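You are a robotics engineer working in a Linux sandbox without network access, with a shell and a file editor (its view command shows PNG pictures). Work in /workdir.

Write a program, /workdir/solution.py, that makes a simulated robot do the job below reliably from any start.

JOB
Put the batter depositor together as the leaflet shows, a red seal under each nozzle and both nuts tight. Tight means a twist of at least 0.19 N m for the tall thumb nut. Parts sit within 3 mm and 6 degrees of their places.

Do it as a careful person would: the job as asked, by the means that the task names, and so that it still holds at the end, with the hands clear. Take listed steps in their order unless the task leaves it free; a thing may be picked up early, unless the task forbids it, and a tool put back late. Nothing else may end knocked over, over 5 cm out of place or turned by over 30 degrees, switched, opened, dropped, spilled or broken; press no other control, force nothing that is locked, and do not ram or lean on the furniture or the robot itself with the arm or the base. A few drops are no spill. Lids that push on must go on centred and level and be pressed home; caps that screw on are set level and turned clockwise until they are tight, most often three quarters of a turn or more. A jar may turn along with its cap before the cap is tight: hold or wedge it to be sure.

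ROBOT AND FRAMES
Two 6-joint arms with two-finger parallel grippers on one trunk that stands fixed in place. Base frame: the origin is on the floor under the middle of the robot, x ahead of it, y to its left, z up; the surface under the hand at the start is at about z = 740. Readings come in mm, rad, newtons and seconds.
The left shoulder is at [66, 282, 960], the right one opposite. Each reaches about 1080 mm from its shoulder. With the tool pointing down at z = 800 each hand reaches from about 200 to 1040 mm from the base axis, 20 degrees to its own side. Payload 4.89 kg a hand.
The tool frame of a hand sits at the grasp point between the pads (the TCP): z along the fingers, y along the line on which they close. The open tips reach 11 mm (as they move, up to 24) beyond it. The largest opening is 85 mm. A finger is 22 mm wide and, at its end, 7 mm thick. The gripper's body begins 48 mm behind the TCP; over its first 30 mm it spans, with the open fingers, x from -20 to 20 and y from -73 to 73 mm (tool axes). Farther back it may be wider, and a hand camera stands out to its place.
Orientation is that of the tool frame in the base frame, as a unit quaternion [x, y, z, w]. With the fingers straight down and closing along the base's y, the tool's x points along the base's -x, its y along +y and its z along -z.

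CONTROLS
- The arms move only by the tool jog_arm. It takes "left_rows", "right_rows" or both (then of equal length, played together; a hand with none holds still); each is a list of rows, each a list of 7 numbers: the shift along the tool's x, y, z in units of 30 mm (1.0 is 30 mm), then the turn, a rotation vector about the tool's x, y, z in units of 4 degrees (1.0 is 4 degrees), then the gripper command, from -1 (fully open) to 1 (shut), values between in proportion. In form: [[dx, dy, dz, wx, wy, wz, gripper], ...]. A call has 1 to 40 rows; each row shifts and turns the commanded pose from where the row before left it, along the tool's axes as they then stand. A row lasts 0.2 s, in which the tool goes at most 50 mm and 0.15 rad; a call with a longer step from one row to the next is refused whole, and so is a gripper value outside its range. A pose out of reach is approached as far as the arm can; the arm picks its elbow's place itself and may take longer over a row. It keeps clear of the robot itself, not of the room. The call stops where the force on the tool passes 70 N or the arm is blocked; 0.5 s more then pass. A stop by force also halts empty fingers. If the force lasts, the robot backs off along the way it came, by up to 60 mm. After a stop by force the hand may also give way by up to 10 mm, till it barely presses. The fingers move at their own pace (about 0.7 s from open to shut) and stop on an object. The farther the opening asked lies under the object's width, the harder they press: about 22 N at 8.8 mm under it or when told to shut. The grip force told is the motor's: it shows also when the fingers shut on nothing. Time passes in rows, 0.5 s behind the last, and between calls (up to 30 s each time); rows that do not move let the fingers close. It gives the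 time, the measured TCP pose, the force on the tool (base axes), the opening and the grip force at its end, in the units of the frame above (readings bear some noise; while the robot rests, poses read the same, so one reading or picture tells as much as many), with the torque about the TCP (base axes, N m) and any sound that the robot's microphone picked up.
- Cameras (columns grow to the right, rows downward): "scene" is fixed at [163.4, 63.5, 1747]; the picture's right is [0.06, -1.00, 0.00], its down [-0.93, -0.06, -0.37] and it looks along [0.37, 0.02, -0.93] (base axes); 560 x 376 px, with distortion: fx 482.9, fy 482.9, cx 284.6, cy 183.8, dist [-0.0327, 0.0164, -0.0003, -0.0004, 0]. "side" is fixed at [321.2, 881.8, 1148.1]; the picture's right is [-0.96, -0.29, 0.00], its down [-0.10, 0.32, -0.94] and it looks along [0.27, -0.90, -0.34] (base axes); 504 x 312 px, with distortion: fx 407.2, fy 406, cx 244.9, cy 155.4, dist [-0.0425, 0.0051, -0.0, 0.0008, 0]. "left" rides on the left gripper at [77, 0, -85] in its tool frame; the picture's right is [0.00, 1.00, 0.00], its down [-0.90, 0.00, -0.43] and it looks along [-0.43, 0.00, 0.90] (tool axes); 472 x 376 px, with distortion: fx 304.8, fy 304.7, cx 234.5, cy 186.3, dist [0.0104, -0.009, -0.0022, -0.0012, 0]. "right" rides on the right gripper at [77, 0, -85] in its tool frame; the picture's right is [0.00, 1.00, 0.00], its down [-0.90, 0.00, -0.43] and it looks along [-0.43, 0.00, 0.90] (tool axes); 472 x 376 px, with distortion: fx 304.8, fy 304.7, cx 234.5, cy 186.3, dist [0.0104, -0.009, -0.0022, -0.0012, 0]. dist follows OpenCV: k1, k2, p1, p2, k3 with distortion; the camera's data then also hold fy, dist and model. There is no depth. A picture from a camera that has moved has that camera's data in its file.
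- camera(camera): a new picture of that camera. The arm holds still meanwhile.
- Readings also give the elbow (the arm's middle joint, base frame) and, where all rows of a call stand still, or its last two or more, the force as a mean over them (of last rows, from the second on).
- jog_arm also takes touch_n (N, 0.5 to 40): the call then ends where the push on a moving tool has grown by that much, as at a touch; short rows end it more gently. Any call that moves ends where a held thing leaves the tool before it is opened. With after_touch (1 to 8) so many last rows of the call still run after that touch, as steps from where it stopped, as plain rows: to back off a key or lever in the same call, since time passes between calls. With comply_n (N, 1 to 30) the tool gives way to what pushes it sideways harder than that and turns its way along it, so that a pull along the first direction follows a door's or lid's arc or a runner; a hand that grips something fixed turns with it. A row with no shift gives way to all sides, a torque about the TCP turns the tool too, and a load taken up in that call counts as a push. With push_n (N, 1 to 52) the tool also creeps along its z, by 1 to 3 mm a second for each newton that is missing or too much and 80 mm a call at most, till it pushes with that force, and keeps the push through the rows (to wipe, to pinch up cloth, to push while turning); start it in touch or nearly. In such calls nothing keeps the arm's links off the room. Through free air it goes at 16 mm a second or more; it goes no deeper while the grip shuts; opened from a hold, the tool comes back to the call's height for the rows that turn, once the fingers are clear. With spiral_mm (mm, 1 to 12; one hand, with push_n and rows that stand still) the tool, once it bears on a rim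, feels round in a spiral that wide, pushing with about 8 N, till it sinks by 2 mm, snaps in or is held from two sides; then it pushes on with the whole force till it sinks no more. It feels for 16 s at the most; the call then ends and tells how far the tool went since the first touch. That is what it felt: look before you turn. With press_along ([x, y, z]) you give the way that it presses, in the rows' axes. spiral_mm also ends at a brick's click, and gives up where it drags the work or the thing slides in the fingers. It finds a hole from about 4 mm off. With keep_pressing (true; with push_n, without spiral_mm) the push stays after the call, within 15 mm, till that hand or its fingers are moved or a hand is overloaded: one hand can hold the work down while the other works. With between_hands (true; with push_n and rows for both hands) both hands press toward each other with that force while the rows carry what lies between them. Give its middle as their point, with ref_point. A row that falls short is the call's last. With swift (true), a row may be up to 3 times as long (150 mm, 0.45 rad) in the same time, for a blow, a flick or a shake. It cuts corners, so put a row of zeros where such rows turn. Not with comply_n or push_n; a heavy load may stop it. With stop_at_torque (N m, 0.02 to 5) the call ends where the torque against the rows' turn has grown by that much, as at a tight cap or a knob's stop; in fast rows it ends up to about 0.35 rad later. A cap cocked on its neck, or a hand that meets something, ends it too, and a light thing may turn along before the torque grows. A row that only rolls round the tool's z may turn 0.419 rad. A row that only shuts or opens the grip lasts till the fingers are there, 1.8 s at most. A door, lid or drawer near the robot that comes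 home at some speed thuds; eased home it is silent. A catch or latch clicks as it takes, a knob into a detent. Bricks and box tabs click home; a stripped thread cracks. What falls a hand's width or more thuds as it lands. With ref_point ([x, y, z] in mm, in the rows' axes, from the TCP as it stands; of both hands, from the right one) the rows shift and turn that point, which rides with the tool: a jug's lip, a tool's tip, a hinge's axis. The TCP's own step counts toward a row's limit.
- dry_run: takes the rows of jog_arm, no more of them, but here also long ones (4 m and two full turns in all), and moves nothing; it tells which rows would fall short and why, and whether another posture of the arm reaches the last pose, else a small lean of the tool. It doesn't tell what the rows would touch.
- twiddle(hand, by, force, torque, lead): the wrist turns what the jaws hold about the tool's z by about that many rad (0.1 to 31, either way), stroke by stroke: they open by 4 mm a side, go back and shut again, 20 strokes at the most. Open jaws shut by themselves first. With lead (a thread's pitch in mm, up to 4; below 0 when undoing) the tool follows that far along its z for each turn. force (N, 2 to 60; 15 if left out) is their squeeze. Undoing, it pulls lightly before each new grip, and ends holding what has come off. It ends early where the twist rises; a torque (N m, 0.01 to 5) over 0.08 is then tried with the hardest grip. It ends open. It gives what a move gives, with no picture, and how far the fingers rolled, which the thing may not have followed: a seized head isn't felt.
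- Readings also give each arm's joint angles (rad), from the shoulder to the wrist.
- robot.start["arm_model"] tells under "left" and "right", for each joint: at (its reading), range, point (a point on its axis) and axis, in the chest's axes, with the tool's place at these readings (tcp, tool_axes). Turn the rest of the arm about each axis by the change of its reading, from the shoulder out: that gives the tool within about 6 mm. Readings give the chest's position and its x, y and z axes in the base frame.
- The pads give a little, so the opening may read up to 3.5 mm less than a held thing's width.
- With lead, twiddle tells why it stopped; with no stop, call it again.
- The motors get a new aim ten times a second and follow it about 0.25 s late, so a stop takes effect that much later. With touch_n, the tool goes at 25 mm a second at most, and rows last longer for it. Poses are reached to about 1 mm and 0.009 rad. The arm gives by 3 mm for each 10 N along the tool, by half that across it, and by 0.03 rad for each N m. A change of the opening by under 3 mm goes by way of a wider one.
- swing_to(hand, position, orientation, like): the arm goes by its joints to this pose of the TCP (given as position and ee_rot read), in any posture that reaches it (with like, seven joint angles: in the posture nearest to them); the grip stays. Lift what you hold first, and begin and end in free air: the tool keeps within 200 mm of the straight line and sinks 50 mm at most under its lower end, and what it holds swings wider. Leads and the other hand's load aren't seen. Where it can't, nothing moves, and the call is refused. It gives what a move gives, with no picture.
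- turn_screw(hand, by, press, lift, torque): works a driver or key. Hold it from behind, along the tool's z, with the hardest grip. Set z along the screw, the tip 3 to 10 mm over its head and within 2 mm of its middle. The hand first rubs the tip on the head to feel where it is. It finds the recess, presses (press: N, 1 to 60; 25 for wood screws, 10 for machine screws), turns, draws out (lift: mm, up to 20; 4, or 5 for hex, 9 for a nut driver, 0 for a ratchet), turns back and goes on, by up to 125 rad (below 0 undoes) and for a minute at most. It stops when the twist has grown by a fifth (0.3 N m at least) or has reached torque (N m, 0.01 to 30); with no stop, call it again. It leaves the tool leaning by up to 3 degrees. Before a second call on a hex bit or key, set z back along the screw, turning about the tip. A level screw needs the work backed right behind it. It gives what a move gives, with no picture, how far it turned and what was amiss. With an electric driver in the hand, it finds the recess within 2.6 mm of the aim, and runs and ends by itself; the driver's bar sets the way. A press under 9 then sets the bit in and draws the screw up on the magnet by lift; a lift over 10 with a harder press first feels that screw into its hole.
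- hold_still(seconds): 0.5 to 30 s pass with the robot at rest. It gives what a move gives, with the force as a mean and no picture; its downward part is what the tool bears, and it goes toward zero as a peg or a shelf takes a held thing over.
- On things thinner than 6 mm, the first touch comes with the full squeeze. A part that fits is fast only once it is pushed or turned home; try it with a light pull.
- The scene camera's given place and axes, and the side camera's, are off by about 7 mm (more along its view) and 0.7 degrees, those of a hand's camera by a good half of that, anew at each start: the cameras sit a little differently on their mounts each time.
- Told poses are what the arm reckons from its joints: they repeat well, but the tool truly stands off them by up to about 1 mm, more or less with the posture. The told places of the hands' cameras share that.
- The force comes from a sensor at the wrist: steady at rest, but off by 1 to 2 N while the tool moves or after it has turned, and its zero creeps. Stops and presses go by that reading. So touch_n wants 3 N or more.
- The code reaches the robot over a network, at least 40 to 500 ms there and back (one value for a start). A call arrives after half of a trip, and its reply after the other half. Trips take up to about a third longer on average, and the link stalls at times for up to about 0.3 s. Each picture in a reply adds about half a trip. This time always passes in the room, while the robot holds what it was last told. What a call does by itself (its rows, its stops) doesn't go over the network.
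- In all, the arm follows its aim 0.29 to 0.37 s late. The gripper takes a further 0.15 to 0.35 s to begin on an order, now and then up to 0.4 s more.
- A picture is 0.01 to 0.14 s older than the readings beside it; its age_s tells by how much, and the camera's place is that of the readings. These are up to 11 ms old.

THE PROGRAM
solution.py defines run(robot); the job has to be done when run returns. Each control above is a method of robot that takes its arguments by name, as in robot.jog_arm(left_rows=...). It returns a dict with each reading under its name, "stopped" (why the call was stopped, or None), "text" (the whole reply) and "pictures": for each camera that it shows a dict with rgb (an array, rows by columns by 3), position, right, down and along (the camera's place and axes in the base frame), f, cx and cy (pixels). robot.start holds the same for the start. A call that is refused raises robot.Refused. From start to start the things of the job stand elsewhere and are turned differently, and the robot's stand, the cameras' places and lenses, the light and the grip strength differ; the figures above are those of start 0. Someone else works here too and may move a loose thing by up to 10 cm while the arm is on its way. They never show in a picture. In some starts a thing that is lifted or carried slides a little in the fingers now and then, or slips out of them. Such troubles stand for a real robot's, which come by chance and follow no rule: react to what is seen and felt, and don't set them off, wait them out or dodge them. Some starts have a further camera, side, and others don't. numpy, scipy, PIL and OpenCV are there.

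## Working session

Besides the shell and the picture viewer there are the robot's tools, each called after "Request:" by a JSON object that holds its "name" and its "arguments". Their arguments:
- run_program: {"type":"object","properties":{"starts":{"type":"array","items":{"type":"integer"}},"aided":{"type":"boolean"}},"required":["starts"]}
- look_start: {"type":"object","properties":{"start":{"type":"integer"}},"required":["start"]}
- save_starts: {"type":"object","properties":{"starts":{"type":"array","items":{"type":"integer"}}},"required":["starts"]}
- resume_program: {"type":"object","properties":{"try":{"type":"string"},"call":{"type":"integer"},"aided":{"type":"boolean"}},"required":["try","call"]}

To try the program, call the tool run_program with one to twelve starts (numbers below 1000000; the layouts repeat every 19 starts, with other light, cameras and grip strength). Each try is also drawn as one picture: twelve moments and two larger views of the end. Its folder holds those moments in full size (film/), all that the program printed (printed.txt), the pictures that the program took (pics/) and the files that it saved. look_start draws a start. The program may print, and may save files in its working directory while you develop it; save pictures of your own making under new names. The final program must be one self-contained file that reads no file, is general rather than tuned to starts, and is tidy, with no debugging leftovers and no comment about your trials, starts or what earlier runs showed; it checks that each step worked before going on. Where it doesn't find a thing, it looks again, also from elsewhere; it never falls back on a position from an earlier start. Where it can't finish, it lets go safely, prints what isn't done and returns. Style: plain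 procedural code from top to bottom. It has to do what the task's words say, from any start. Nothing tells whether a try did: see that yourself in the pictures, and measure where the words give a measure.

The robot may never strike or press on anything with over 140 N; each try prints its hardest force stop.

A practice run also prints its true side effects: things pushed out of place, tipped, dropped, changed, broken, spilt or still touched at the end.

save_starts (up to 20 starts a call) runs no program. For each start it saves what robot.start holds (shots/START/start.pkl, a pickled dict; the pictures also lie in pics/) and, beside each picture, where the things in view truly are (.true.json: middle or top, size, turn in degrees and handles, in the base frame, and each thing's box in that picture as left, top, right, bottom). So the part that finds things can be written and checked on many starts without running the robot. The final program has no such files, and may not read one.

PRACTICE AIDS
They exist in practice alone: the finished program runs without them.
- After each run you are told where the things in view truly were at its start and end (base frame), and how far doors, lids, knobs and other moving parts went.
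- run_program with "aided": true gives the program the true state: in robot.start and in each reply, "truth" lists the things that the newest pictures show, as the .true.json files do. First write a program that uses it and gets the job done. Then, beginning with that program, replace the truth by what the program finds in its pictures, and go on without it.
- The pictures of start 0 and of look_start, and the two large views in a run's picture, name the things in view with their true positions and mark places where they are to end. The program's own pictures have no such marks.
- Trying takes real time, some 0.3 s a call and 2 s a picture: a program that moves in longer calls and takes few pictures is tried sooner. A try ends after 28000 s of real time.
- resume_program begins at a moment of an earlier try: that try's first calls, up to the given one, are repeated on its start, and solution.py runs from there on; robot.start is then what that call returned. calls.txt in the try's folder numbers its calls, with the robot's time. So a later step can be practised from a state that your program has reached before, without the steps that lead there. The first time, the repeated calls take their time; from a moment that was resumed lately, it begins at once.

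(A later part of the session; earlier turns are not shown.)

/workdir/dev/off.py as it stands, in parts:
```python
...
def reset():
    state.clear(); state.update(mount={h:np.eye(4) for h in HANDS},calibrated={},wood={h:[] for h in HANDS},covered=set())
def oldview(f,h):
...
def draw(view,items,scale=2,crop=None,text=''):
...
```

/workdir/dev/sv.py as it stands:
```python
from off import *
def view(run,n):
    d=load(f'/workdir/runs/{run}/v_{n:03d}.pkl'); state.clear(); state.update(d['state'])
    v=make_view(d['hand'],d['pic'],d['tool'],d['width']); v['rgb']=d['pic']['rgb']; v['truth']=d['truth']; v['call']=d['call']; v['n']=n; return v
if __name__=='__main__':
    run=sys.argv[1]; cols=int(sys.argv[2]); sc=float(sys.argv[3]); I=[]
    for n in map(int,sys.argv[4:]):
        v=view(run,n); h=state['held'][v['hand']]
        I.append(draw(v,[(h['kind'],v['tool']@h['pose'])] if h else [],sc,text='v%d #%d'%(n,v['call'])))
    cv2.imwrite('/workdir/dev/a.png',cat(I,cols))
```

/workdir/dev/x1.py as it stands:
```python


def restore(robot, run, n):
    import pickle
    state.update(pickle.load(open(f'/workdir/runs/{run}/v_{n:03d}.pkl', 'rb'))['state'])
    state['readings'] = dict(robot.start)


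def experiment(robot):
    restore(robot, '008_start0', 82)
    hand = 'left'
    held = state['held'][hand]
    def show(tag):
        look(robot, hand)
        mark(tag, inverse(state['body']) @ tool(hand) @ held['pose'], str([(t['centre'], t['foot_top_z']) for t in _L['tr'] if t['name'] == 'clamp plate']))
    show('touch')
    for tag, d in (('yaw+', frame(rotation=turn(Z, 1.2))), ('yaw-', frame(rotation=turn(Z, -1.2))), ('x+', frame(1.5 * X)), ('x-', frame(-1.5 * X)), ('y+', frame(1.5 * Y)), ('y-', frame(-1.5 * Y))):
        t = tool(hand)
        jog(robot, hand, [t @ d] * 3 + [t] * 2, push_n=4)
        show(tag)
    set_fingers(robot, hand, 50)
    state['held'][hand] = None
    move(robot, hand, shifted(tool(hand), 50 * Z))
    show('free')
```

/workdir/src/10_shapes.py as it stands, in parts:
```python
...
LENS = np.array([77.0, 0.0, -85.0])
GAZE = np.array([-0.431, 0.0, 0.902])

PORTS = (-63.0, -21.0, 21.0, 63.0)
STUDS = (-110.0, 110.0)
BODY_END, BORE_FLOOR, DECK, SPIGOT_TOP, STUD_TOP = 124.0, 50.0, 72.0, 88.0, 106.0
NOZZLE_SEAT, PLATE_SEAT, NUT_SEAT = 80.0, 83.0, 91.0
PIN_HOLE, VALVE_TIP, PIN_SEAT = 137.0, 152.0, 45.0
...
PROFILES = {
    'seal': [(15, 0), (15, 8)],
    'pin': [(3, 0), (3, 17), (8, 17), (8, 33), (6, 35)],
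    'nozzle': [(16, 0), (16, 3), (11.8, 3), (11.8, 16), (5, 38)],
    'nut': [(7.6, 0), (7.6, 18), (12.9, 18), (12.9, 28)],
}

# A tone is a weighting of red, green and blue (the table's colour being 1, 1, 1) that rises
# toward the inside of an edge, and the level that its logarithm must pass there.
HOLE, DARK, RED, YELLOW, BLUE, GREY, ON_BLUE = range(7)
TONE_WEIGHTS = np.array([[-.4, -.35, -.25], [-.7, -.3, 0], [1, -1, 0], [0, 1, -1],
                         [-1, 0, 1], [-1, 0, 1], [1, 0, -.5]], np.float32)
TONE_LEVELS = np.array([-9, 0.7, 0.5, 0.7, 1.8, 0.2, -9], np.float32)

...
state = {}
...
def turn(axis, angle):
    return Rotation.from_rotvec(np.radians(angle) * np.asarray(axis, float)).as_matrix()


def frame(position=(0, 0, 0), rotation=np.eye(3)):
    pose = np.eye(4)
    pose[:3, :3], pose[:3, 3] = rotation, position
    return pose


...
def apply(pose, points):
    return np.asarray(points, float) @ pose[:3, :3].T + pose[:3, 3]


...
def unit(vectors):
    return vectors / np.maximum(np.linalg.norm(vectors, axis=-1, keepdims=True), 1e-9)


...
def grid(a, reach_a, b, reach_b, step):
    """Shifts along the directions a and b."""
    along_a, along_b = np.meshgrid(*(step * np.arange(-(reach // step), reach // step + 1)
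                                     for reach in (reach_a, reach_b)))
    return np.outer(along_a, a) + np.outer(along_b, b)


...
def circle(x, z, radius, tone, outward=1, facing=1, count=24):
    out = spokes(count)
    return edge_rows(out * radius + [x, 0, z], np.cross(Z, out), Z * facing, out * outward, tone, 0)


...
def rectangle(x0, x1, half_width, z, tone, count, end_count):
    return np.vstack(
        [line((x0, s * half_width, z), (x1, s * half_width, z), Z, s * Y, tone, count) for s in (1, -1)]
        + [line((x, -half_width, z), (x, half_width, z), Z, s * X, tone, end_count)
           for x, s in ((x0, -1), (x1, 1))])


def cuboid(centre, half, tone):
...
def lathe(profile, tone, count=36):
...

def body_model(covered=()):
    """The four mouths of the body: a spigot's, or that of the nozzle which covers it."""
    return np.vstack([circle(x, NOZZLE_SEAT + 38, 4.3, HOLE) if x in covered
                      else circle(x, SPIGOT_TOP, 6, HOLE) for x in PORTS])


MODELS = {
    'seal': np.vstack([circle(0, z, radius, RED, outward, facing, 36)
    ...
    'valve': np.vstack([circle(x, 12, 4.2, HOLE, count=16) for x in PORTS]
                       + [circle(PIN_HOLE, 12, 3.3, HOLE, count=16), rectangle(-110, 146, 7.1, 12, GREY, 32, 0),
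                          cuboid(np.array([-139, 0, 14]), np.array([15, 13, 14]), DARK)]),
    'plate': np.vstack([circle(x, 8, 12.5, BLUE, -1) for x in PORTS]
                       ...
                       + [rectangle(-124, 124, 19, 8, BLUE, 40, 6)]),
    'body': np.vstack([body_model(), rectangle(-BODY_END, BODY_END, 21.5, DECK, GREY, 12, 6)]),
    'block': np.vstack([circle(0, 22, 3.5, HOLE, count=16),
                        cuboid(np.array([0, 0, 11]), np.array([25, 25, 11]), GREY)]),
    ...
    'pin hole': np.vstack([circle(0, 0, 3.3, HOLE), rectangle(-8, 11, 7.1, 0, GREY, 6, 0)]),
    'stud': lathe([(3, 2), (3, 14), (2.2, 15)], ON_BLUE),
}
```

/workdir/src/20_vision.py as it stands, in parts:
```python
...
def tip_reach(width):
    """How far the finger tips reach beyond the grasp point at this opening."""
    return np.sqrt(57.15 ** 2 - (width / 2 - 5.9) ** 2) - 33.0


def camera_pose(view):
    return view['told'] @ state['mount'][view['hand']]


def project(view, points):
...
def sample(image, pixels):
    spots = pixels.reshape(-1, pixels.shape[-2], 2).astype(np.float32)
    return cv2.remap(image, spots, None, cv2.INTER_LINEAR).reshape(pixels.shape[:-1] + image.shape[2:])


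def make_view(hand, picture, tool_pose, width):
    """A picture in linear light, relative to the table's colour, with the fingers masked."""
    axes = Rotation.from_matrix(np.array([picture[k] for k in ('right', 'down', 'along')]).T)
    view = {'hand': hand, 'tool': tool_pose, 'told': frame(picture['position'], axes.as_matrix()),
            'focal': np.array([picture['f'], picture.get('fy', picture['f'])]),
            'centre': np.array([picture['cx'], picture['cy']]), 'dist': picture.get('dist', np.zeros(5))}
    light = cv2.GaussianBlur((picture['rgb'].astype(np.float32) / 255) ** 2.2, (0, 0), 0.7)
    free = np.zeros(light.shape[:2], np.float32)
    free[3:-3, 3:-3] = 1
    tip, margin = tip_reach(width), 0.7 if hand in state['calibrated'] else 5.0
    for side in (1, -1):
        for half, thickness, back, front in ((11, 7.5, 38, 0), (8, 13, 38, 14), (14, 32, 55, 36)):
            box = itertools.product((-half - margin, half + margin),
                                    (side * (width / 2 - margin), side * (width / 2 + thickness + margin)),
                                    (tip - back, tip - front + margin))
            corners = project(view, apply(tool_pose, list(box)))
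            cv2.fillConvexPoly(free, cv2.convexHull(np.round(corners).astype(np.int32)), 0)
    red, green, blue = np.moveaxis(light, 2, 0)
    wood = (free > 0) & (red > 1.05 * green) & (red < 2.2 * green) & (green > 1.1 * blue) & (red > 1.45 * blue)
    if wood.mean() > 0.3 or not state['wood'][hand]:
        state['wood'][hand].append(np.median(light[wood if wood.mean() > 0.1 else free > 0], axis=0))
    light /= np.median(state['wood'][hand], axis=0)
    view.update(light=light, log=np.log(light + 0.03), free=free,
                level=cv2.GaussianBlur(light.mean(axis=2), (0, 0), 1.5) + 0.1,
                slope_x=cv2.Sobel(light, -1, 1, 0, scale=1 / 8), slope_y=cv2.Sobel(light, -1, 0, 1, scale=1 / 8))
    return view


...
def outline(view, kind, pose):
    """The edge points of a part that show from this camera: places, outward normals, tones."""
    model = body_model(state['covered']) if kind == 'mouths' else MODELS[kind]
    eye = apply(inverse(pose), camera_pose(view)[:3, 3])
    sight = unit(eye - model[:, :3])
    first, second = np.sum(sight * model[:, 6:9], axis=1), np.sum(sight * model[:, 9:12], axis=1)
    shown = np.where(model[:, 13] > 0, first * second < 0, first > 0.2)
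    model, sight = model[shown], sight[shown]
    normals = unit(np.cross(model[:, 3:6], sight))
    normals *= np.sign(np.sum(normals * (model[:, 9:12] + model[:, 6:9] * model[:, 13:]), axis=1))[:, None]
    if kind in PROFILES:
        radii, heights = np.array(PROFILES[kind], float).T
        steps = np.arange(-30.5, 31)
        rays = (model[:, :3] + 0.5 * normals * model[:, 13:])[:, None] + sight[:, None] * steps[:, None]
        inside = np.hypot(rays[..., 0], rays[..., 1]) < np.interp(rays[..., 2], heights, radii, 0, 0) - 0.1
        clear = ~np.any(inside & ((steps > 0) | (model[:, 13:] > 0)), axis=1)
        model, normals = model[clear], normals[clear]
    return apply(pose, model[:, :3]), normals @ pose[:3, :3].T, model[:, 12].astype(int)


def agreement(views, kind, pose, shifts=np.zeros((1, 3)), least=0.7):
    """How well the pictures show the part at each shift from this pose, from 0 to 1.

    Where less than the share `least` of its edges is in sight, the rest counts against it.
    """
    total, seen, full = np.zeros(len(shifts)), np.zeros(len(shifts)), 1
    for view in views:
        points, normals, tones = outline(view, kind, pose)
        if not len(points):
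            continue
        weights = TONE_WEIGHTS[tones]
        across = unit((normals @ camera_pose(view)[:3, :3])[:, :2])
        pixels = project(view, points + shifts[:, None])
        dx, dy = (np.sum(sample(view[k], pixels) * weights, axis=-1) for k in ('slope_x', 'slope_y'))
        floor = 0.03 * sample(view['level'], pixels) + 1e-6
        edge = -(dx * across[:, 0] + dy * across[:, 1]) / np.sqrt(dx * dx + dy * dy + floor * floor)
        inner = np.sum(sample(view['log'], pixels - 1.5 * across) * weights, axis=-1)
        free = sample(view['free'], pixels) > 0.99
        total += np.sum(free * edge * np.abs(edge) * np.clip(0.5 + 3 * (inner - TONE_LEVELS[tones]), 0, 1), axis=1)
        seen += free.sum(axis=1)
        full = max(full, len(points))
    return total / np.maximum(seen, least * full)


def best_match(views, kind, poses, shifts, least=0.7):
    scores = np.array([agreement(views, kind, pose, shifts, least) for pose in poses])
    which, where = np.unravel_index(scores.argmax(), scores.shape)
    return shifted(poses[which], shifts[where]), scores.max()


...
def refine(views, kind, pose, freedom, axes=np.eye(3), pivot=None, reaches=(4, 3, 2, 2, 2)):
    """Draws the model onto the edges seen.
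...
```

```bash
cd /workdir; cut -c1-250 runs/010_start0/log.txt
```

```text
#1 touch <0.2 -0.0 86.0 y0.0 z(0.1 0.2)> [([603.0, 84.0, 830.0], [823.0, 836.0])]
#2 +  l 5 {'push_n': 4} <602.9 84.9 849.9 y-88.1 z(0.0 -0.2)v> F [-2.1, 0.5, 2.6] T [-0.06, 0.12, 0.11] w 38.1 22.1 t 467.5 
#3 yaw+ <0.1 0.3 85.9 y-0.2 z(0.2 -0.1)> [([603.0, 84.0, 830.0], [823.0, 836.0])]
#4 +  l 5 {'push_n': 4} <603.4 84.9 848.2 y-87.7 z(0.0 -0.2)v> F [-0.2, 0.9, 1.6] T [-0.21, 0.06, 0.06] w 38.1 21.1 t 469.9 
#5 yaw- <0.1 -0.2 84.2 y0.2 z(0.2 -0.1)> [([603.0, 84.0, 828.0], [824.0, 832.0])]
#6 +  l 5 {'push_n': 4} <603.1 85.6 848.2 y-87.7 z(-0.1 0.1)v> F [-0.4, 2.1, 3.2] T [-0.07, 0.03, 0.02] w 38.1 22.0 t 472.2 
#7 x+ <0.9 0.1 84.2 y0.2 z(-0.0 -0.2)> [([603.0, 84.0, 828.0], [824.0, 832.0])]
#8 +  l 5 {'push_n': 4} <603.1 85.0 848.2 y-87.7 z(-0.0 0.2)v> F [0.1, -1.2, 2.3] T [0.03, 0.05, 0.03] w 38.1 21.5 t 474.6 
#9 x- <0.4 0.1 84.2 y0.2 z(-0.1 -0.1)> [([603.0, 84.0, 828.0], [824.0, 832.0])]
#10 +  l 5 {'push_n': 4} <603.2 85.2 848.2 y-87.7 z(-0.0 0.2)v> F [0.4, -0.2, -0.4] T [0.01, 0.09, 0.07] w 38.1 21.8 t 477.0 
#11 y+ <0.6 -0.0 84.2 y0.2 z(-0.1 -0.1)> [([603.0, 84.0, 828.0], [824.0, 832.0])]
#12 +  l 5 {'push_n': 4} <603.1 85.1 848.1 y-87.7 z(-0.0 0.2)v> F [-2.4, 0.7, 5.1] T [-0.09, 0.09, 0.08] w 38.1 22.0 t 479.4 
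#13 y- <0.5 0.1 84.1 y0.2 z(-0.1 -0.1)> [([603.0, 84.0, 828.0], [824.0, 832.0])]
#14 ~  l 2  <603.1 85.1 848.2 y-87.7 z(-0.0 0.2)v> F [0.2, 0.2, -0.6] T [-0.04, 0.03, -0.01] w 49.6 0.0 t 481.8 
#15 ~  l 5  <602.7 85.2 896.0 y-87.7 z(-0.0 0.2)v> F [0.0, -0.1, -0.7] T [0.02, 0.0, -0.04] w 49.6 0.0 t 483.7 
#16 free <0.6 0.5 132.0 y0.2 z(-0.1 -0.1)> [([603.0, 84.0, 828.0], [824.0, 832.0])]
#16 cpu 0.74
```

```bash
cd /workdir
grep -E 'check_hold|locate|check_body' runs/008_start0/log.txt | cut -c1-150 | head -32; cd dev; python3 - <<'E'
from sv import *
I=[]
for n in (34,35,37,39,40,42,59,60,62):
    v=view('008_start0',n)
    im=draw(v,[],3); I.append(im[300:800,480:940])
cv2.imwrite('a.png',cat(I,3))
E
```

```text
 #62 locate v28 valve <425.5 -183.3 740.0 y6.8 z(0.0 0.0)> -> [<425.7 -183.3 740.0 y6.8 z(0.0 0.0)> 0.95]
 #66 check_hold v29 -> [<-29.6 0.8 26.2 y-0.2 z(-0.2 -0.2)v> <-29.6 0.0 26.6 y-0.1 z(-0.3 -0.2)v> 0.98]
 #68 check_hold v30 -> [<-30.0 0.4 26.1 y-0.2 z(-0.2 -0.2)v> <-29.6 0.0 26.6 y-0.1 z(-0.3 -0.2)v> 0.96]
 #68 check_body v30 -> [<602.3 84.7 740.2 y92.6 z(0.0 0.0)> 0.99]
 #80 locate v33 valve <602.3 84.7 790.2 y92.6 z(0.0 0.0)> -> [<600.9 77.9 790.2 y92.3 z(0.0 0.0)> 0.14]
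 #83 locate v34 pin <718.6 135.6 740.0 y0.1 z(0.0 0.0)> -> [<718.7 134.9 740.0 y-0.2 z(0.0 0.0)> 0.98]
 #87 check_hold v35 -> [<-0.5 0.0 44.3 y-59.8 z(0.7 -0.1)v> <-0.3 0.0 43.8 y-59.8 z(0.5 -0.1)v> 0.28]
 #89 check_hold v36 -> [<-0.6 0.1 44.3 y-59.8 z(0.7 -0.1)v> <-0.3 0.0 43.8 y-59.8 z(0.5 -0.1)v> 0.00]
 #89 locate v36 pin hole <596.1 221.6 802.2 y92.6 z(0.0 0.0)> -> [<596.5 222.3 802.2 y92.6 z(0.0 0.0)> 0.99]
 #95 locate v38 pin <596.1 221.6 785.2 y-27.4 z(0.0 0.0)> -> [<596.3 222.9 785.2 y-27.6 z(0.0 0.0)> 0.80]
 #97 locate v39 seal <712.2 363.1 740.0 y-0.0 z(0.0 0.0)> -> [<712.1 363.0 740.0 y-0.0 z(0.0 0.0)> 0.99]
 #101 check_hold v40 -> [<0.7 0.5 24.4 y-60.3 z(-0.4 0.2)v> <1.0 0.0 24.9 y-60.3 z(-0.6 0.2)v> 0.95]
 #103 check_hold v41 -> [<0.8 0.3 24.5 y-60.3 z(-0.7 0.2)v> <1.0 0.0 24.9 y-60.3 z(-0.6 0.2)v> 0.57]
 #103 check_body v41 -> [<602.4 84.8 739.7 y92.6 z(0.0 0.0)> 0.99]
 #109 locate v43 seal <605.2 21.9 811.7 y-27.4 z(0.0 0.0)> -> [<605.3 22.1 811.7 y-27.4 z(0.0 0.0)> 0.78]
 #111 locate v44 seal <615.8 330.7 740.0 y-0.0 z(0.0 0.0)> -> [<615.9 330.7 740.0 y-0.0 z(0.0 0.0)> 0.99]
 #115 check_hold v45 -> [<-0.8 0.6 23.5 y-59.7 z(0.2 0.1)v> <-0.2 0.0 24.6 y-59.7 z(-0.1 0.1)v> 0.94]
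 #117 check_hold v46 -> [<-0.9 0.1 23.7 y-59.7 z(0.2 0.1)v> <-0.2 0.0 24.6 y-59.7 z(-0.1 0.1)v> 0.21]
 #117 check_body v46 -> [<602.6 84.8 739.7 y92.6 z(0.0 0.0)> 0.88]
 #123 locate v48 seal <603.6 63.8 811.7 y-27.4 z(0.0 0.0)> -> [<603.3 64.2 811.7 y-27.4 z(0.0 0.0)> 0.78]
 #125 locate v49 seal <527.2 346.7 740.0 y-0.0 z(0.0 0.0)> -> [<527.2 346.8 740.0 y-0.0 z(0.0 0.0)> 0.99]
 #129 check_hold v50 -> [<0.3 0.3 24.4 y-90.1 z(0.2 0.2)v> <0.6 0.0 24.9 y-90.1 z(0.0 0.2)v> 0.95]
 #131 check_hold v51 -> [<0.4 0.1 24.1 y-90.1 z(0.6 0.2)v> <0.6 0.0 24.9 y-90.1 z(0.0 0.2)v> 0.06]
 #131 check_body v51 -> [<602.7 84.8 739.7 y92.6 z(0.0 0.0)> 0.87]
 #137 locate v53 seal <601.7 105.8 811.7 y2.6 z(0.0 0.0)> -> [<601.9 106.4 811.7 y2.6 z(0.0 0.0)> 0.78]
 #139 locate v54 seal <396.5 181.7 740.0 y0.0 z(0.0 0.0)> -> [<396.0 181.8 740.0 y0.0 z(0.0 0.0)> 0.99]
 #143 check_hold v55 -> [<-0.1 0.7 24.4 y-59.7 z(0.2 0.1)v> <0.1 0.0 25.2 y-59.7 z(-0.2 0.1)v> 0.95]
 #145 check_hold v56 -> [<0.2 0.2 24.1 y-59.7 z(0.6 0.1)v> <0.1 0.0 25.2 y-59.7 z(-0.2 0.1)v> 0.19]
 #145 check_body v56 -> [<602.9 85.1 739.7 y92.6 z(0.0 0.0)> 0.85]
 #151 locate v58 seal <600.1 148.0 811.7 y-27.4 z(0.0 0.0)> -> [<599.8 148.3 811.7 y-27.4 z(0.0 0.0)> 0.78]
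 #154 locate v59 nozzle <631.5 -157.9 740.0 y0.0 z(0.0 0.0)> -> [<632.1 -157.4 740.0 y0.0 z(0.0 0.0)> 0.90]
 #158 check_hold v60 -> [<-0.6 0.4 29.9 y59.7 z(0.1 -0.2)v> <0.1 0.0 29.5 y59.7 z(-0.0 -0.2)v> 0.71]
```

View /workdir/dev/a.png

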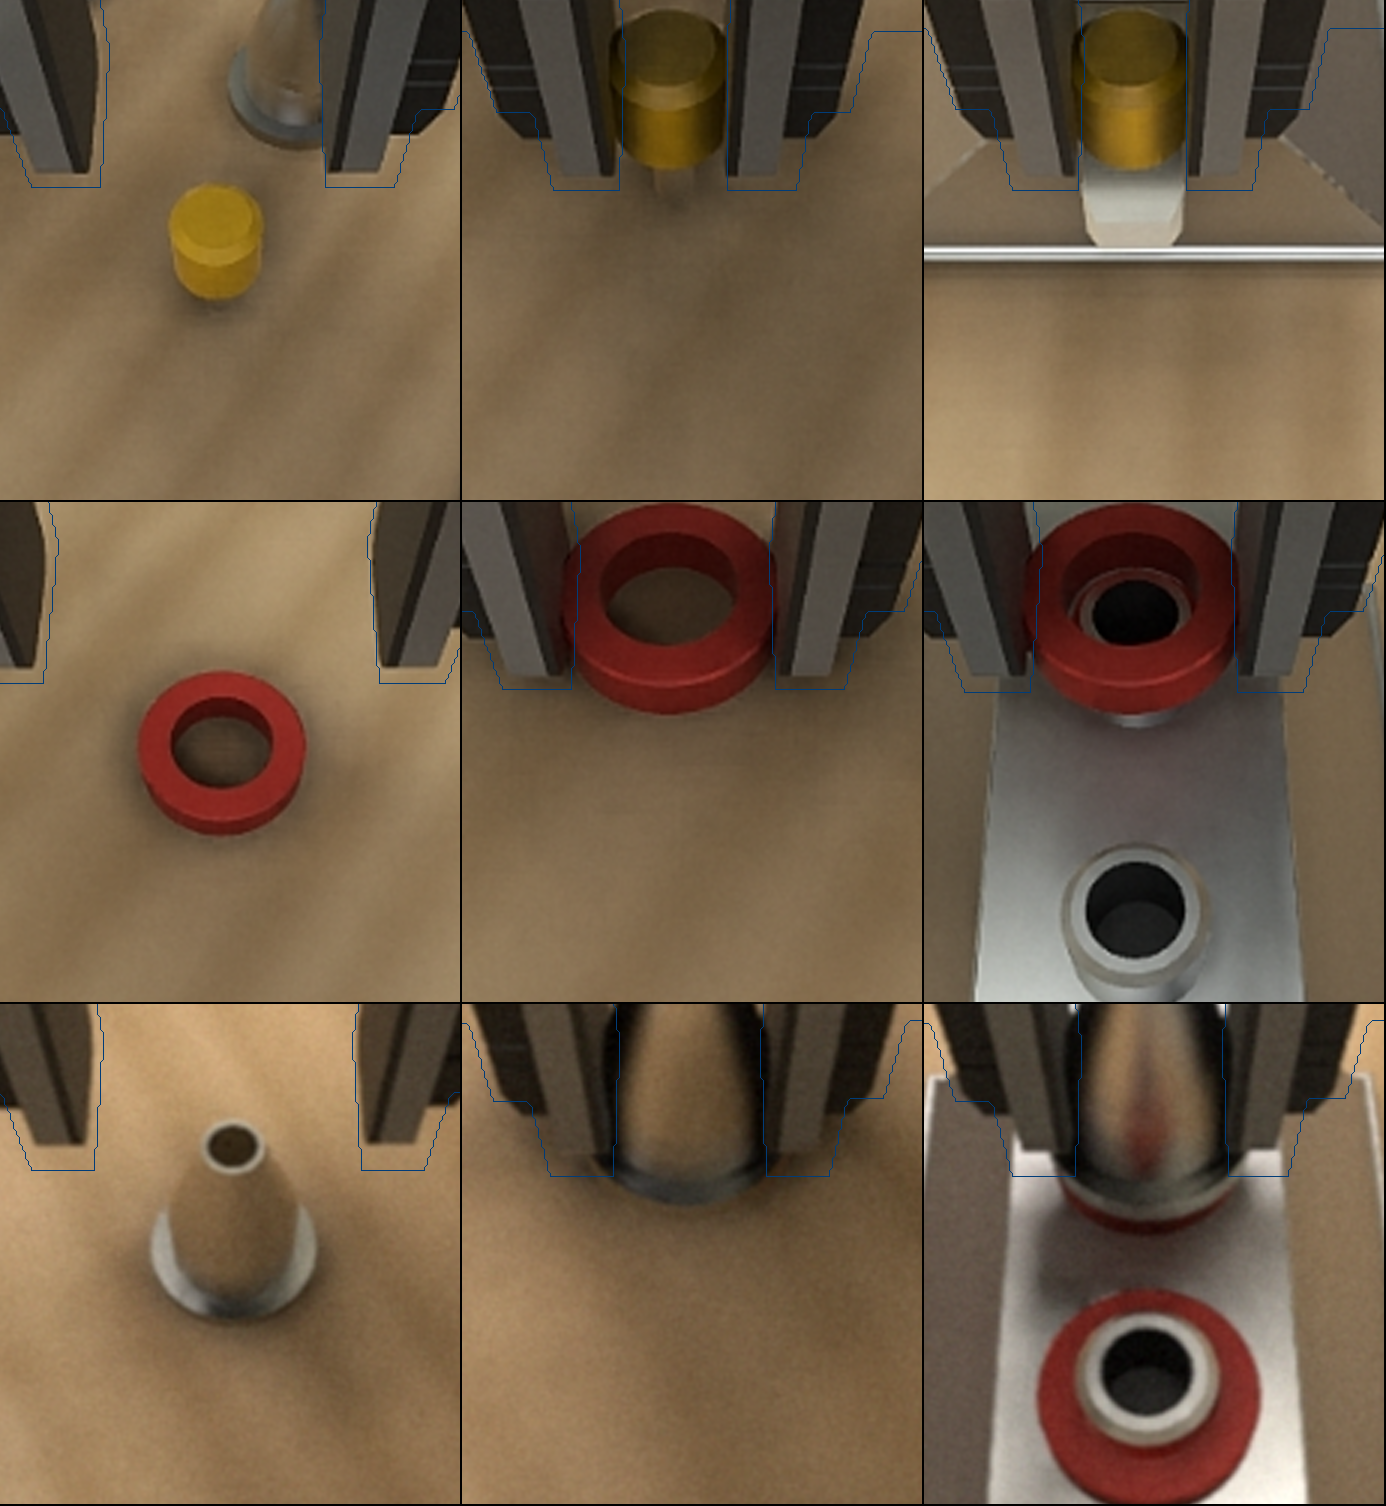

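```bash
cd /workdir/dev; python3 - <<'E'
from sv import *
I=[]
for n in (35,36,46,51,61,66):
    v=view('008_start0',n); h=state['held'][v['hand']]; p=v['tool']@h['pose']
    pts,nr,tones=outline(v,h['kind'],p); px=project(v,pts); ac=unit((nr@camera_pose(v)[:3,:3])[:,:2])
    print(n,h['kind'],len(pts),(sample(v['free'],px)>.99).sum(),'in',np.median(sample(v['light'],px-2*ac),0),'out',np.median(sample(v['light'],px+2*ac),0),'wood',np.median(state['wood'][v['hand']],0), agreement([v],h['kind'],p,least=.3))
    im=draw(v,[(h['kind'],p)],3); I.append(im[150:750,510:910])
cv2.imwrite('a.png',cat(I,3))
E
```

```text
35 pin 48 19 in [0.1  0.09 0.05] out [0.06 0.05 0.05] wood [0.37 0.26 0.14] [0.24]
36 pin 48 18 in [0.09 0.09 0.05] out [0.06 0.06 0.06] wood [0.37 0.26 0.13] [0.01]
46 seal 72 61 in [0.18 0.02 0.02] out [0.27 0.04 0.05] wood [0.36 0.25 0.13] [0.11]
51 seal 72 60 in [0.21 0.02 0.02] out [0.28 0.04 0.06] wood [0.35 0.25 0.13] [0.12]
61 nozzle 63 43 in [0.16 0.2  0.26] out [0.61 0.75 1.14] wood [0.44 0.29 0.14] [0.48]
66 nozzle 63 43 in [0.18 0.22 0.32] out [0.69 0.82 1.3 ] wood [0.44 0.28 0.14] [0.46]
```

View /workdir/dev/a.png

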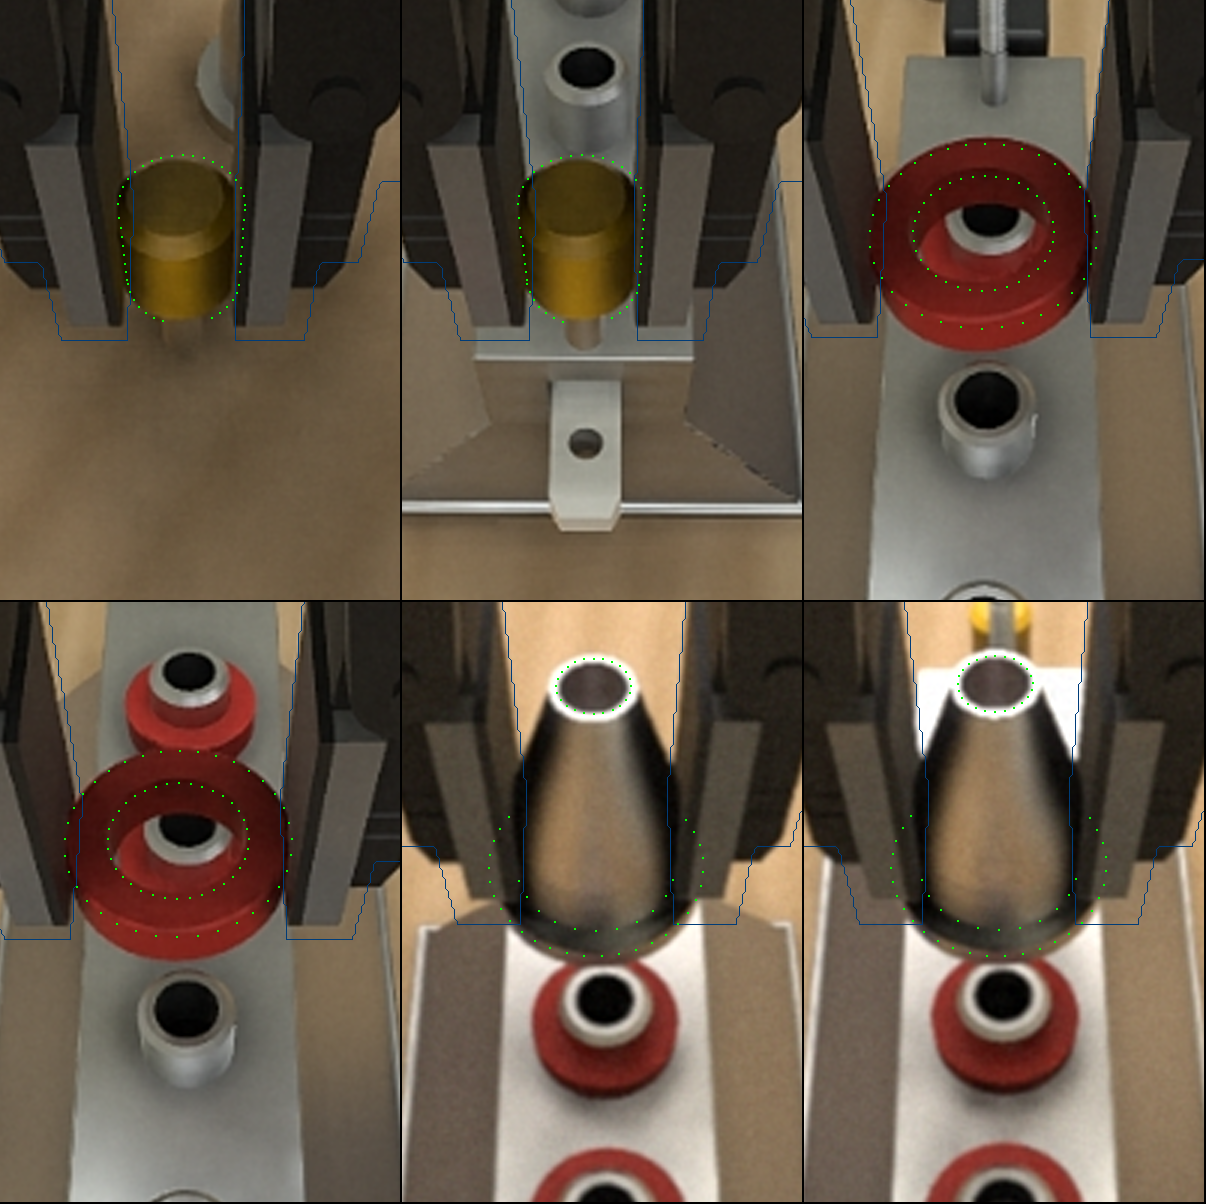

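```bash
cd /workdir && cp -r src src_v1 && python3 - <<'E'
import re
def sub(f,a,b):
    s=open(f).read(); assert s.count(a)==1,(f,a,s.count(a)); open(f,'w').write(s.replace(a,b))
f='src/10_shapes.py'
sub(f,"NOZZLE_SEAT, PLATE_SEAT, NUT_SEAT = 80.0, 83.0, 91.0","NOZZLE_SEAT, PLATE_SEAT, NUT_SEAT, THREAD_START = 80.0, 84.0, 92.0, 98.0")
sub(f,"'nozzle': [(16, 0), (16, 3), (11.8, 3), (11.8, 16), (5, 38)],","'nozzle': [(16, 0), (16, 3.5), (11.8, 3.5), (11.8, 16), (5, 38)],")
sub(f,"""    'nut': [(7.6, 0), (7.6, 18), (12.9, 18), (12.9, 28)],
}
""","""    'nut': [(7.6, 0), (7.6, 18), (12.9, 18), (12.9, 28)],
}
BORES = {'seal': [(9.3, 0), (9.3, 8)], 'pin': [], 'nozzle': [(10.5, 0), (4.2, 38)], 'nut': [(3, 0), (3, 28)]}
""")
sub(f,"""# toward the inside of an edge, and the level that its logarithm must pass there.
HOLE, DARK, RED, YELLOW, BLUE, GREY, ON_BLUE = range(7)""","""# toward the inside of an edge, and the level that its logarithm must pass there. An edge of the
# tone ANY may rise or fall.
HOLE, DARK, RED, YELLOW, BLUE, GREY, ON_BLUE, ANY = range(8)""")
sub(f,"[1, 0, -.5]], np.float32)","[1, 0, -.5], [.3, .35, .35]], np.float32)")
sub(f,"1.8, 0.2, -9], np.float32)","1.8, 0.2, -9, -9], np.float32)")
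sub(f,"""def body_model(covered=()):
    \"\"\"The four mouths of the body: a spigot's, or that of the nozzle which covers it.\"\"\"
    return np.vstack([circle(x, NOZZLE_SEAT + 38, 4.3, HOLE) if x in covered
                      else circle(x, SPIGOT_TOP, 6, HOLE) for x in PORTS])


MODELS = {""","""HANDLE = cuboid(np.array([-139, 0, 14]), np.array([15, 13, 14]), DARK)
MODELS = {""")
sub(f,"""rectangle(-110, 146, 7.1, 12, GREY, 32, 0),
                          cuboid(np.array([-139, 0, 14]), np.array([15, 13, 14]), DARK)]),""","""rectangle(-110, 146, 7.1, 12, GREY, 32, 0), HANDLE]),""")
sub(f,"""    'body': np.vstack([body_model(), rectangle(-BODY_END, BODY_END, 21.5, DECK, GREY, 12, 6)]),
""","""    'deck': rectangle(-BODY_END, BODY_END, 21.5, DECK, GREY, 12, 6),
    'handle': HANDLE,
""")
sub(f,"""    'stud': lathe([(3, 2), (3, 14), (2.2, 15)], ON_BLUE),
}
""","""}

# In the hand's shadow, or on its side, a part is known by its bare shape alone.
MODELS.update({'bare ' + kind: np.vstack([lathe(profile, ANY)] + [circle(0, z, radius, ANY, 1, facing, int(8 + 2 * radius))
                                         for radius, z in profile + BORES[kind] for facing in (1, -1)])
               for kind, profile in PROFILES.items()})
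MODELS.update({'bare ' + kind: np.where(np.arange(14) == 12, ANY, MODELS[kind]) for kind in ('valve', 'plate')})


def mouth(x):
    \"\"\"Height and radius of the hole seen at a port: the spigot's, or that of the nozzle which covers it.\"\"\"
    return (NOZZLE_SEAT + 38, 4.3) if ('nozzle', x) in state['fitted'] else (SPIGOT_TOP, 6)


def model_of(kind):
    if kind == 'mouths':
        return np.vstack([circle(x, *mouth(x), HOLE) for x in PORTS])
    if kind == 'body':
        return np.vstack([model_of('mouths'), MODELS['deck']])
    return MODELS[kind]
""")
f='src/20_vision.py'
sub(f,"""def make_view(hand""","""def mask_out(view, points):
    \"\"\"The view without what lies behind the hull of these points.\"\"\"
    hull = cv2.convexHull(np.round(project(view, points)).astype(np.int32))
    return {**view, 'free': cv2.fillConvexPoly(view['free'].copy(), hull, 0)}


def make_view(hand""")
sub(f,"""    free = np.zeros(light.shape[:2], np.float32)
    free[3:-3, 3:-3] = 1
    tip, margin = tip_reach(width), 0.7 if hand in state['calibrated'] else 5.0
    for side in (1, -1):
        for half, thickness, back, front in ((11, 7.5, 38, 0), (8, 13, 38, 14), (14, 32, 55, 36)):
            box = itertools.product((-half - margin, half + margin),
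                                    (side * (width / 2 - margin), side * (width / 2 + thickness + margin)),
                                    (tip - back, tip - front + margin))
            corners = project(view, apply(tool_pose, list(box)))
            cv2.fillConvexPoly(free, cv2.convexHull(np.round(corners).astype(np.int32)), 0)
    red, green, blue = np.moveaxis(light, 2, 0)
    wood = (free > 0) & (red""","""    view['free'] = np.pad(np.ones_like(light[3:-3, 3:-3, 0]), 3)
    tip, margin = tip_reach(width), 0.7 if hand in state['calibrated'] else 5.0
    for side, (half, inner, outer, back, front) in itertools.product((1, -1), FINGER):
        box = itertools.product((-half - margin, half + margin),
                                (side * (width / 2 + inner - margin), side * (width / 2 + outer + margin)),
                                (tip - back, tip - front + margin))
        view = mask_out(view, apply(tool_pose, list(box)))
    free, (red, green, blue) = view['free'] > 0, np.moveaxis(light, 2, 0)
    wood = free & (red""")
sub(f,"wood if wood.mean() > 0.1 else free > 0]","wood if wood.mean() > 0.1 else free]")
sub(f,"log=np.log(light + 0.03), free=free,","log=np.log(light + 0.03),")
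sub(f,"model = body_model(state['covered']) if kind == 'mouths' else MODELS[kind]","model, profile = model_of(kind), PROFILES.get(kind.split()[-1])")
sub(f,"""    if kind in PROFILES:
        radii, heights = np.array(PROFILES[kind], float).T""","""    if profile:
        radii, heights = np.array(profile, float).T""")
sub(f,"""        edge = -(dx * across[:, 0] + dy * across[:, 1]) / np.sqrt(dx * dx + dy * dy + floor * floor)
""","""        fall, power = -(dx * across[:, 0] + dy * across[:, 1]), dx * dx + dy * dy
        edge = np.where(tones == ANY, 2 * fall * fall - power, fall * np.abs(fall)) / (power + floor * floor)
""")
sub(f,"free * edge * np.abs(edge) * np.clip","free * edge * np.clip")
f='src/10_shapes.py'
sub(f,"""GAZE = np.array([-0.431, 0.0, 0.902])
""","""GAZE = np.array([-0.431, 0.0, 0.902])
# A finger as boxes: half width, inner and outer face from the pad, back and front end from the tip.
FINGER = ((11, 0, 7.5, 38, 0), (8, 1, 14, 38, 13), (14, 4, 32, 56, 36))
""")
E
cat > dev/ed.py <<'E'
def sub(f,a,b):
    f='/workdir/src/'+f if '/' not in f else f
    s=open(f).read(); assert s.count(a)==1,(f,a,s.count(a)); open(f,'w').write(s.replace(a,b))
E
cd dev; python3 - <<'E'
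from ed import sub
sub('./sv.py',"state.update(d['state'])","state.update(d['state'])\n    if isinstance(state['fitted'],list) and 'covered' in state: state['fitted']={(k,s[0,3]):s for k,s in state['fitted']}")
sub('./off.py',"covered=set()","fitted={}")
E
cat > t6.py <<'E'
from sv import *
def hold(v,kind,pose):
    m='bare '+kind; ax=v['tool'][:3,:3]; pivot=apply(v['tool'],[0,0,18])
    rnd=kind in PROFILES
    near=refine([v],m,pose,np.array([1,.3,1,0,1,0] if rnd else [1,.5,1,0,1,.5]),ax,pivot,(3,2,2))
    poses=[frame(pivot,turn(ax[:,1],a))@frame(-pivot)@pose for a in np.arange(-4,5)*(5 if rnd else 2)]
    far,_=best_match([v],m,poses,grid(ax[:,0],9,ax[:,2],9,.75),.3)
    far=refine([v],m,far,np.array([2,.3,2,0,3,0] if rnd else [2,.5,2,0,2,.5]),ax,pivot,(3,2,2))
    return near,far,agreement([v],m,near,least=.3)[0],agreement([v],m,far,least=.3)[0]
def d(v,p,q):
    ax=v['tool'][:3,:3]
    return np.r_[(p[:3,3]-q[:3,3])@ax,Rotation.from_matrix(p[:3,:3]@q[:3,:3].T).as_rotvec(degrees=True)@ax[:,1]].round(1)
for n in range(28,96):
    v=view('008_start0',n); h=state['held'][v['hand']]
    if not h or 87<n<93: continue
    p=v['tool']@h['pose']; t=time.time()
    a,b,sa,sb=hold(v,h['kind'],p)
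    print(n,h['kind'],'z%.0f'%(p[2,3]-740),d(v,a,p),'%.2f'%sa,d(v,b,p),'%.2f'%sb)
E
python3 t6.py
```

```text
29 valve z0 [1.1 0.8 1.  0.1] 0.52 [1.8 0.8 0.7 0.1] 0.47
30 valve z130 [ 0.8  0.4  0.7 -0.2] 0.60 [-2.6  0.4 -0.4 -0.7] 0.56
31 valve z50 [-0.   0.1  0.1 -0.3] 0.65 [ 1.6  0.1  0.3 -0.6] 0.35
35 pin z0 [-0.5  0.4 -0.4 -0.2] 0.27 [ -2.4  -0.1   8.8 -13.7] 0.40
36 pin z103 [ 1.5  0.1 -0.2  1.8] 0.39 [ 1.  -0.1  1.2  4.2] 0.33
37 pin z44 [ 0.1  0.2  0.1 -0.1] 0.17 [ -1.9  -0.   -7.5 -16.4] 0.28
40 seal z-0 [-0.1  0.2  0.3  0.7] 0.67 [ 1.3  0.2 -0.3  4.9] 0.36
41 seal z129 [-0.2  0.4 -0.6 -0.4] 0.65 [-1.8  0.4  1.1 -3. ] 0.64
42 seal z85 [-0.2  0.3 -0.3  0. ] 0.58 [-0.6  0.   2.   4.1] 0.11
45 seal z0 [ 0.  -0.   0.3  0.5] 0.27 [-1.2  0.1 -1.3 -1.8] 0.41
46 seal z130 [-0.2  0.2  0.1  1. ] 0.39 [-1.   0.5 -1.4 -2.9] 0.65
47 seal z71 [-0.8  0.3 -0.2  0.7] 0.56 [ 0.9  0.2 -2.2  3.9] 0.47
50 seal z-0 [-0.2  0.2 -0.2  0. ] 0.78 [-1.   0.2  2.1  1.7] 0.47
51 seal z130 [-0.2  0.2 -0.7 -0.2] 0.73 [ 1.6  0.1 -2.7  2.1] 0.58
52 seal z71 [-0.7  0.1 -0.2 -0. ] 0.59 [-0.9  0.1 -0.1 -0.4] 0.61
55 seal z0 [-0.1  0.2 -0.2  0.1] 0.66 [ 2.4  0.2 -1.9  5.3] 0.37
56 seal z129 [-0.2  0.3 -0.4  0.1] 0.74 [-2.1  0.2  1.9 -1.2] 0.77
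57 seal z74 [-0.9  0.1 -1.1 -1.4] 0.32 [-5.3  0.4  2.  10. ] 0.47
60 nozzle z0 [-0.2  0.4 -0.4 -0.6] 0.50 [-1.   0.4  2.3  3.9] 0.46
61 nozzle z130 [-0.2  0.1 -0.3 -0.7] 0.75 [ 0.1  0.  -1.1 -1.7] 0.75
62 nozzle z80 [-0.   0.3 -0.4 -0.5] 0.65 [-1.6  0.2  3.1  2.5] 0.69
65 nozzle z-0 [-0.5  0.4  0.4 -0.9] 0.60 [-1.6  0.2  1.6 -1.3] 0.55
66 nozzle z130 [-0.2  0.  -0.4 -0.5] 0.69 [-0.9  0.   0.2 -0.9] 0.68
67 nozzle z80 [-0.2  0.  -0.4 -0.4] 0.78 [-0.1  0.  -1.  -1.3] 0.78
70 nozzle z0 [-0.7  0.4  0.4 -1. ] 0.58 [ 6.3  0.2 -3.4  3.5] 0.57
71 nozzle z131 [-0.2  0.1 -0.3 -0.6] 0.71 [ 0.1  0.2 -1.1 -1.7] 0.71
72 nozzle z80 [-0.3  0.4 -0.4 -0.7] 0.76 [-2.2  0.4  6.4 10.1] 0.62
75 nozzle z-0 [-0.5  0.3 -0.1 -0.9] 0.45 [ 6.6  0.1 -3.   4.4] 0.49
76 nozzle z130 [-0.3 -0.  -0.3 -0.7] 0.75 [-0.3 -0.  -0.7 -1.6] 0.74
77 nozzle z80 [ 0.   0.  -0.4 -0.6] 0.77 [ 0.5  0.  -1.4 -1.5] 0.76
80 plate z-0 [-0.5  0.2  1.2 -0.1] 0.77 [-0.5  0.3  1.5 -0.2] 0.78
81 plate z147 [ 0.1 -0.1  1.1 -0.1] 0.76 [ 0.1 -0.   1.2 -0.1] 0.80
82 plate z85 [-0.4  0.1  0.1  0.6] 0.54 [-0.2  0.1  0.1  1.1] 0.57
85 nut z-0 [-0.3  0.1 -0.2  0.1] 0.60 [-1.3  0.2  1.4  0.1] 0.63
86 nut z148 [-0.7  0.  -1.  -0.2] 0.48 [-0.8  0.   2.7  3.5] 0.77
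87 nut z98 [-0.3  0.   0.2  0.5] 0.63 [-3.5  0.   4.1  1.2] 0.62
94 nut z0 [-0.1 -0.3 -0.4  0.2] 0.53 [-2.4  0.1  7.7  6.6] 0.28
95 nut z148 [-0.5 -0.  -0.6  0.4] 0.61 [2.4 0.1 1.  6.9] 0.59
```

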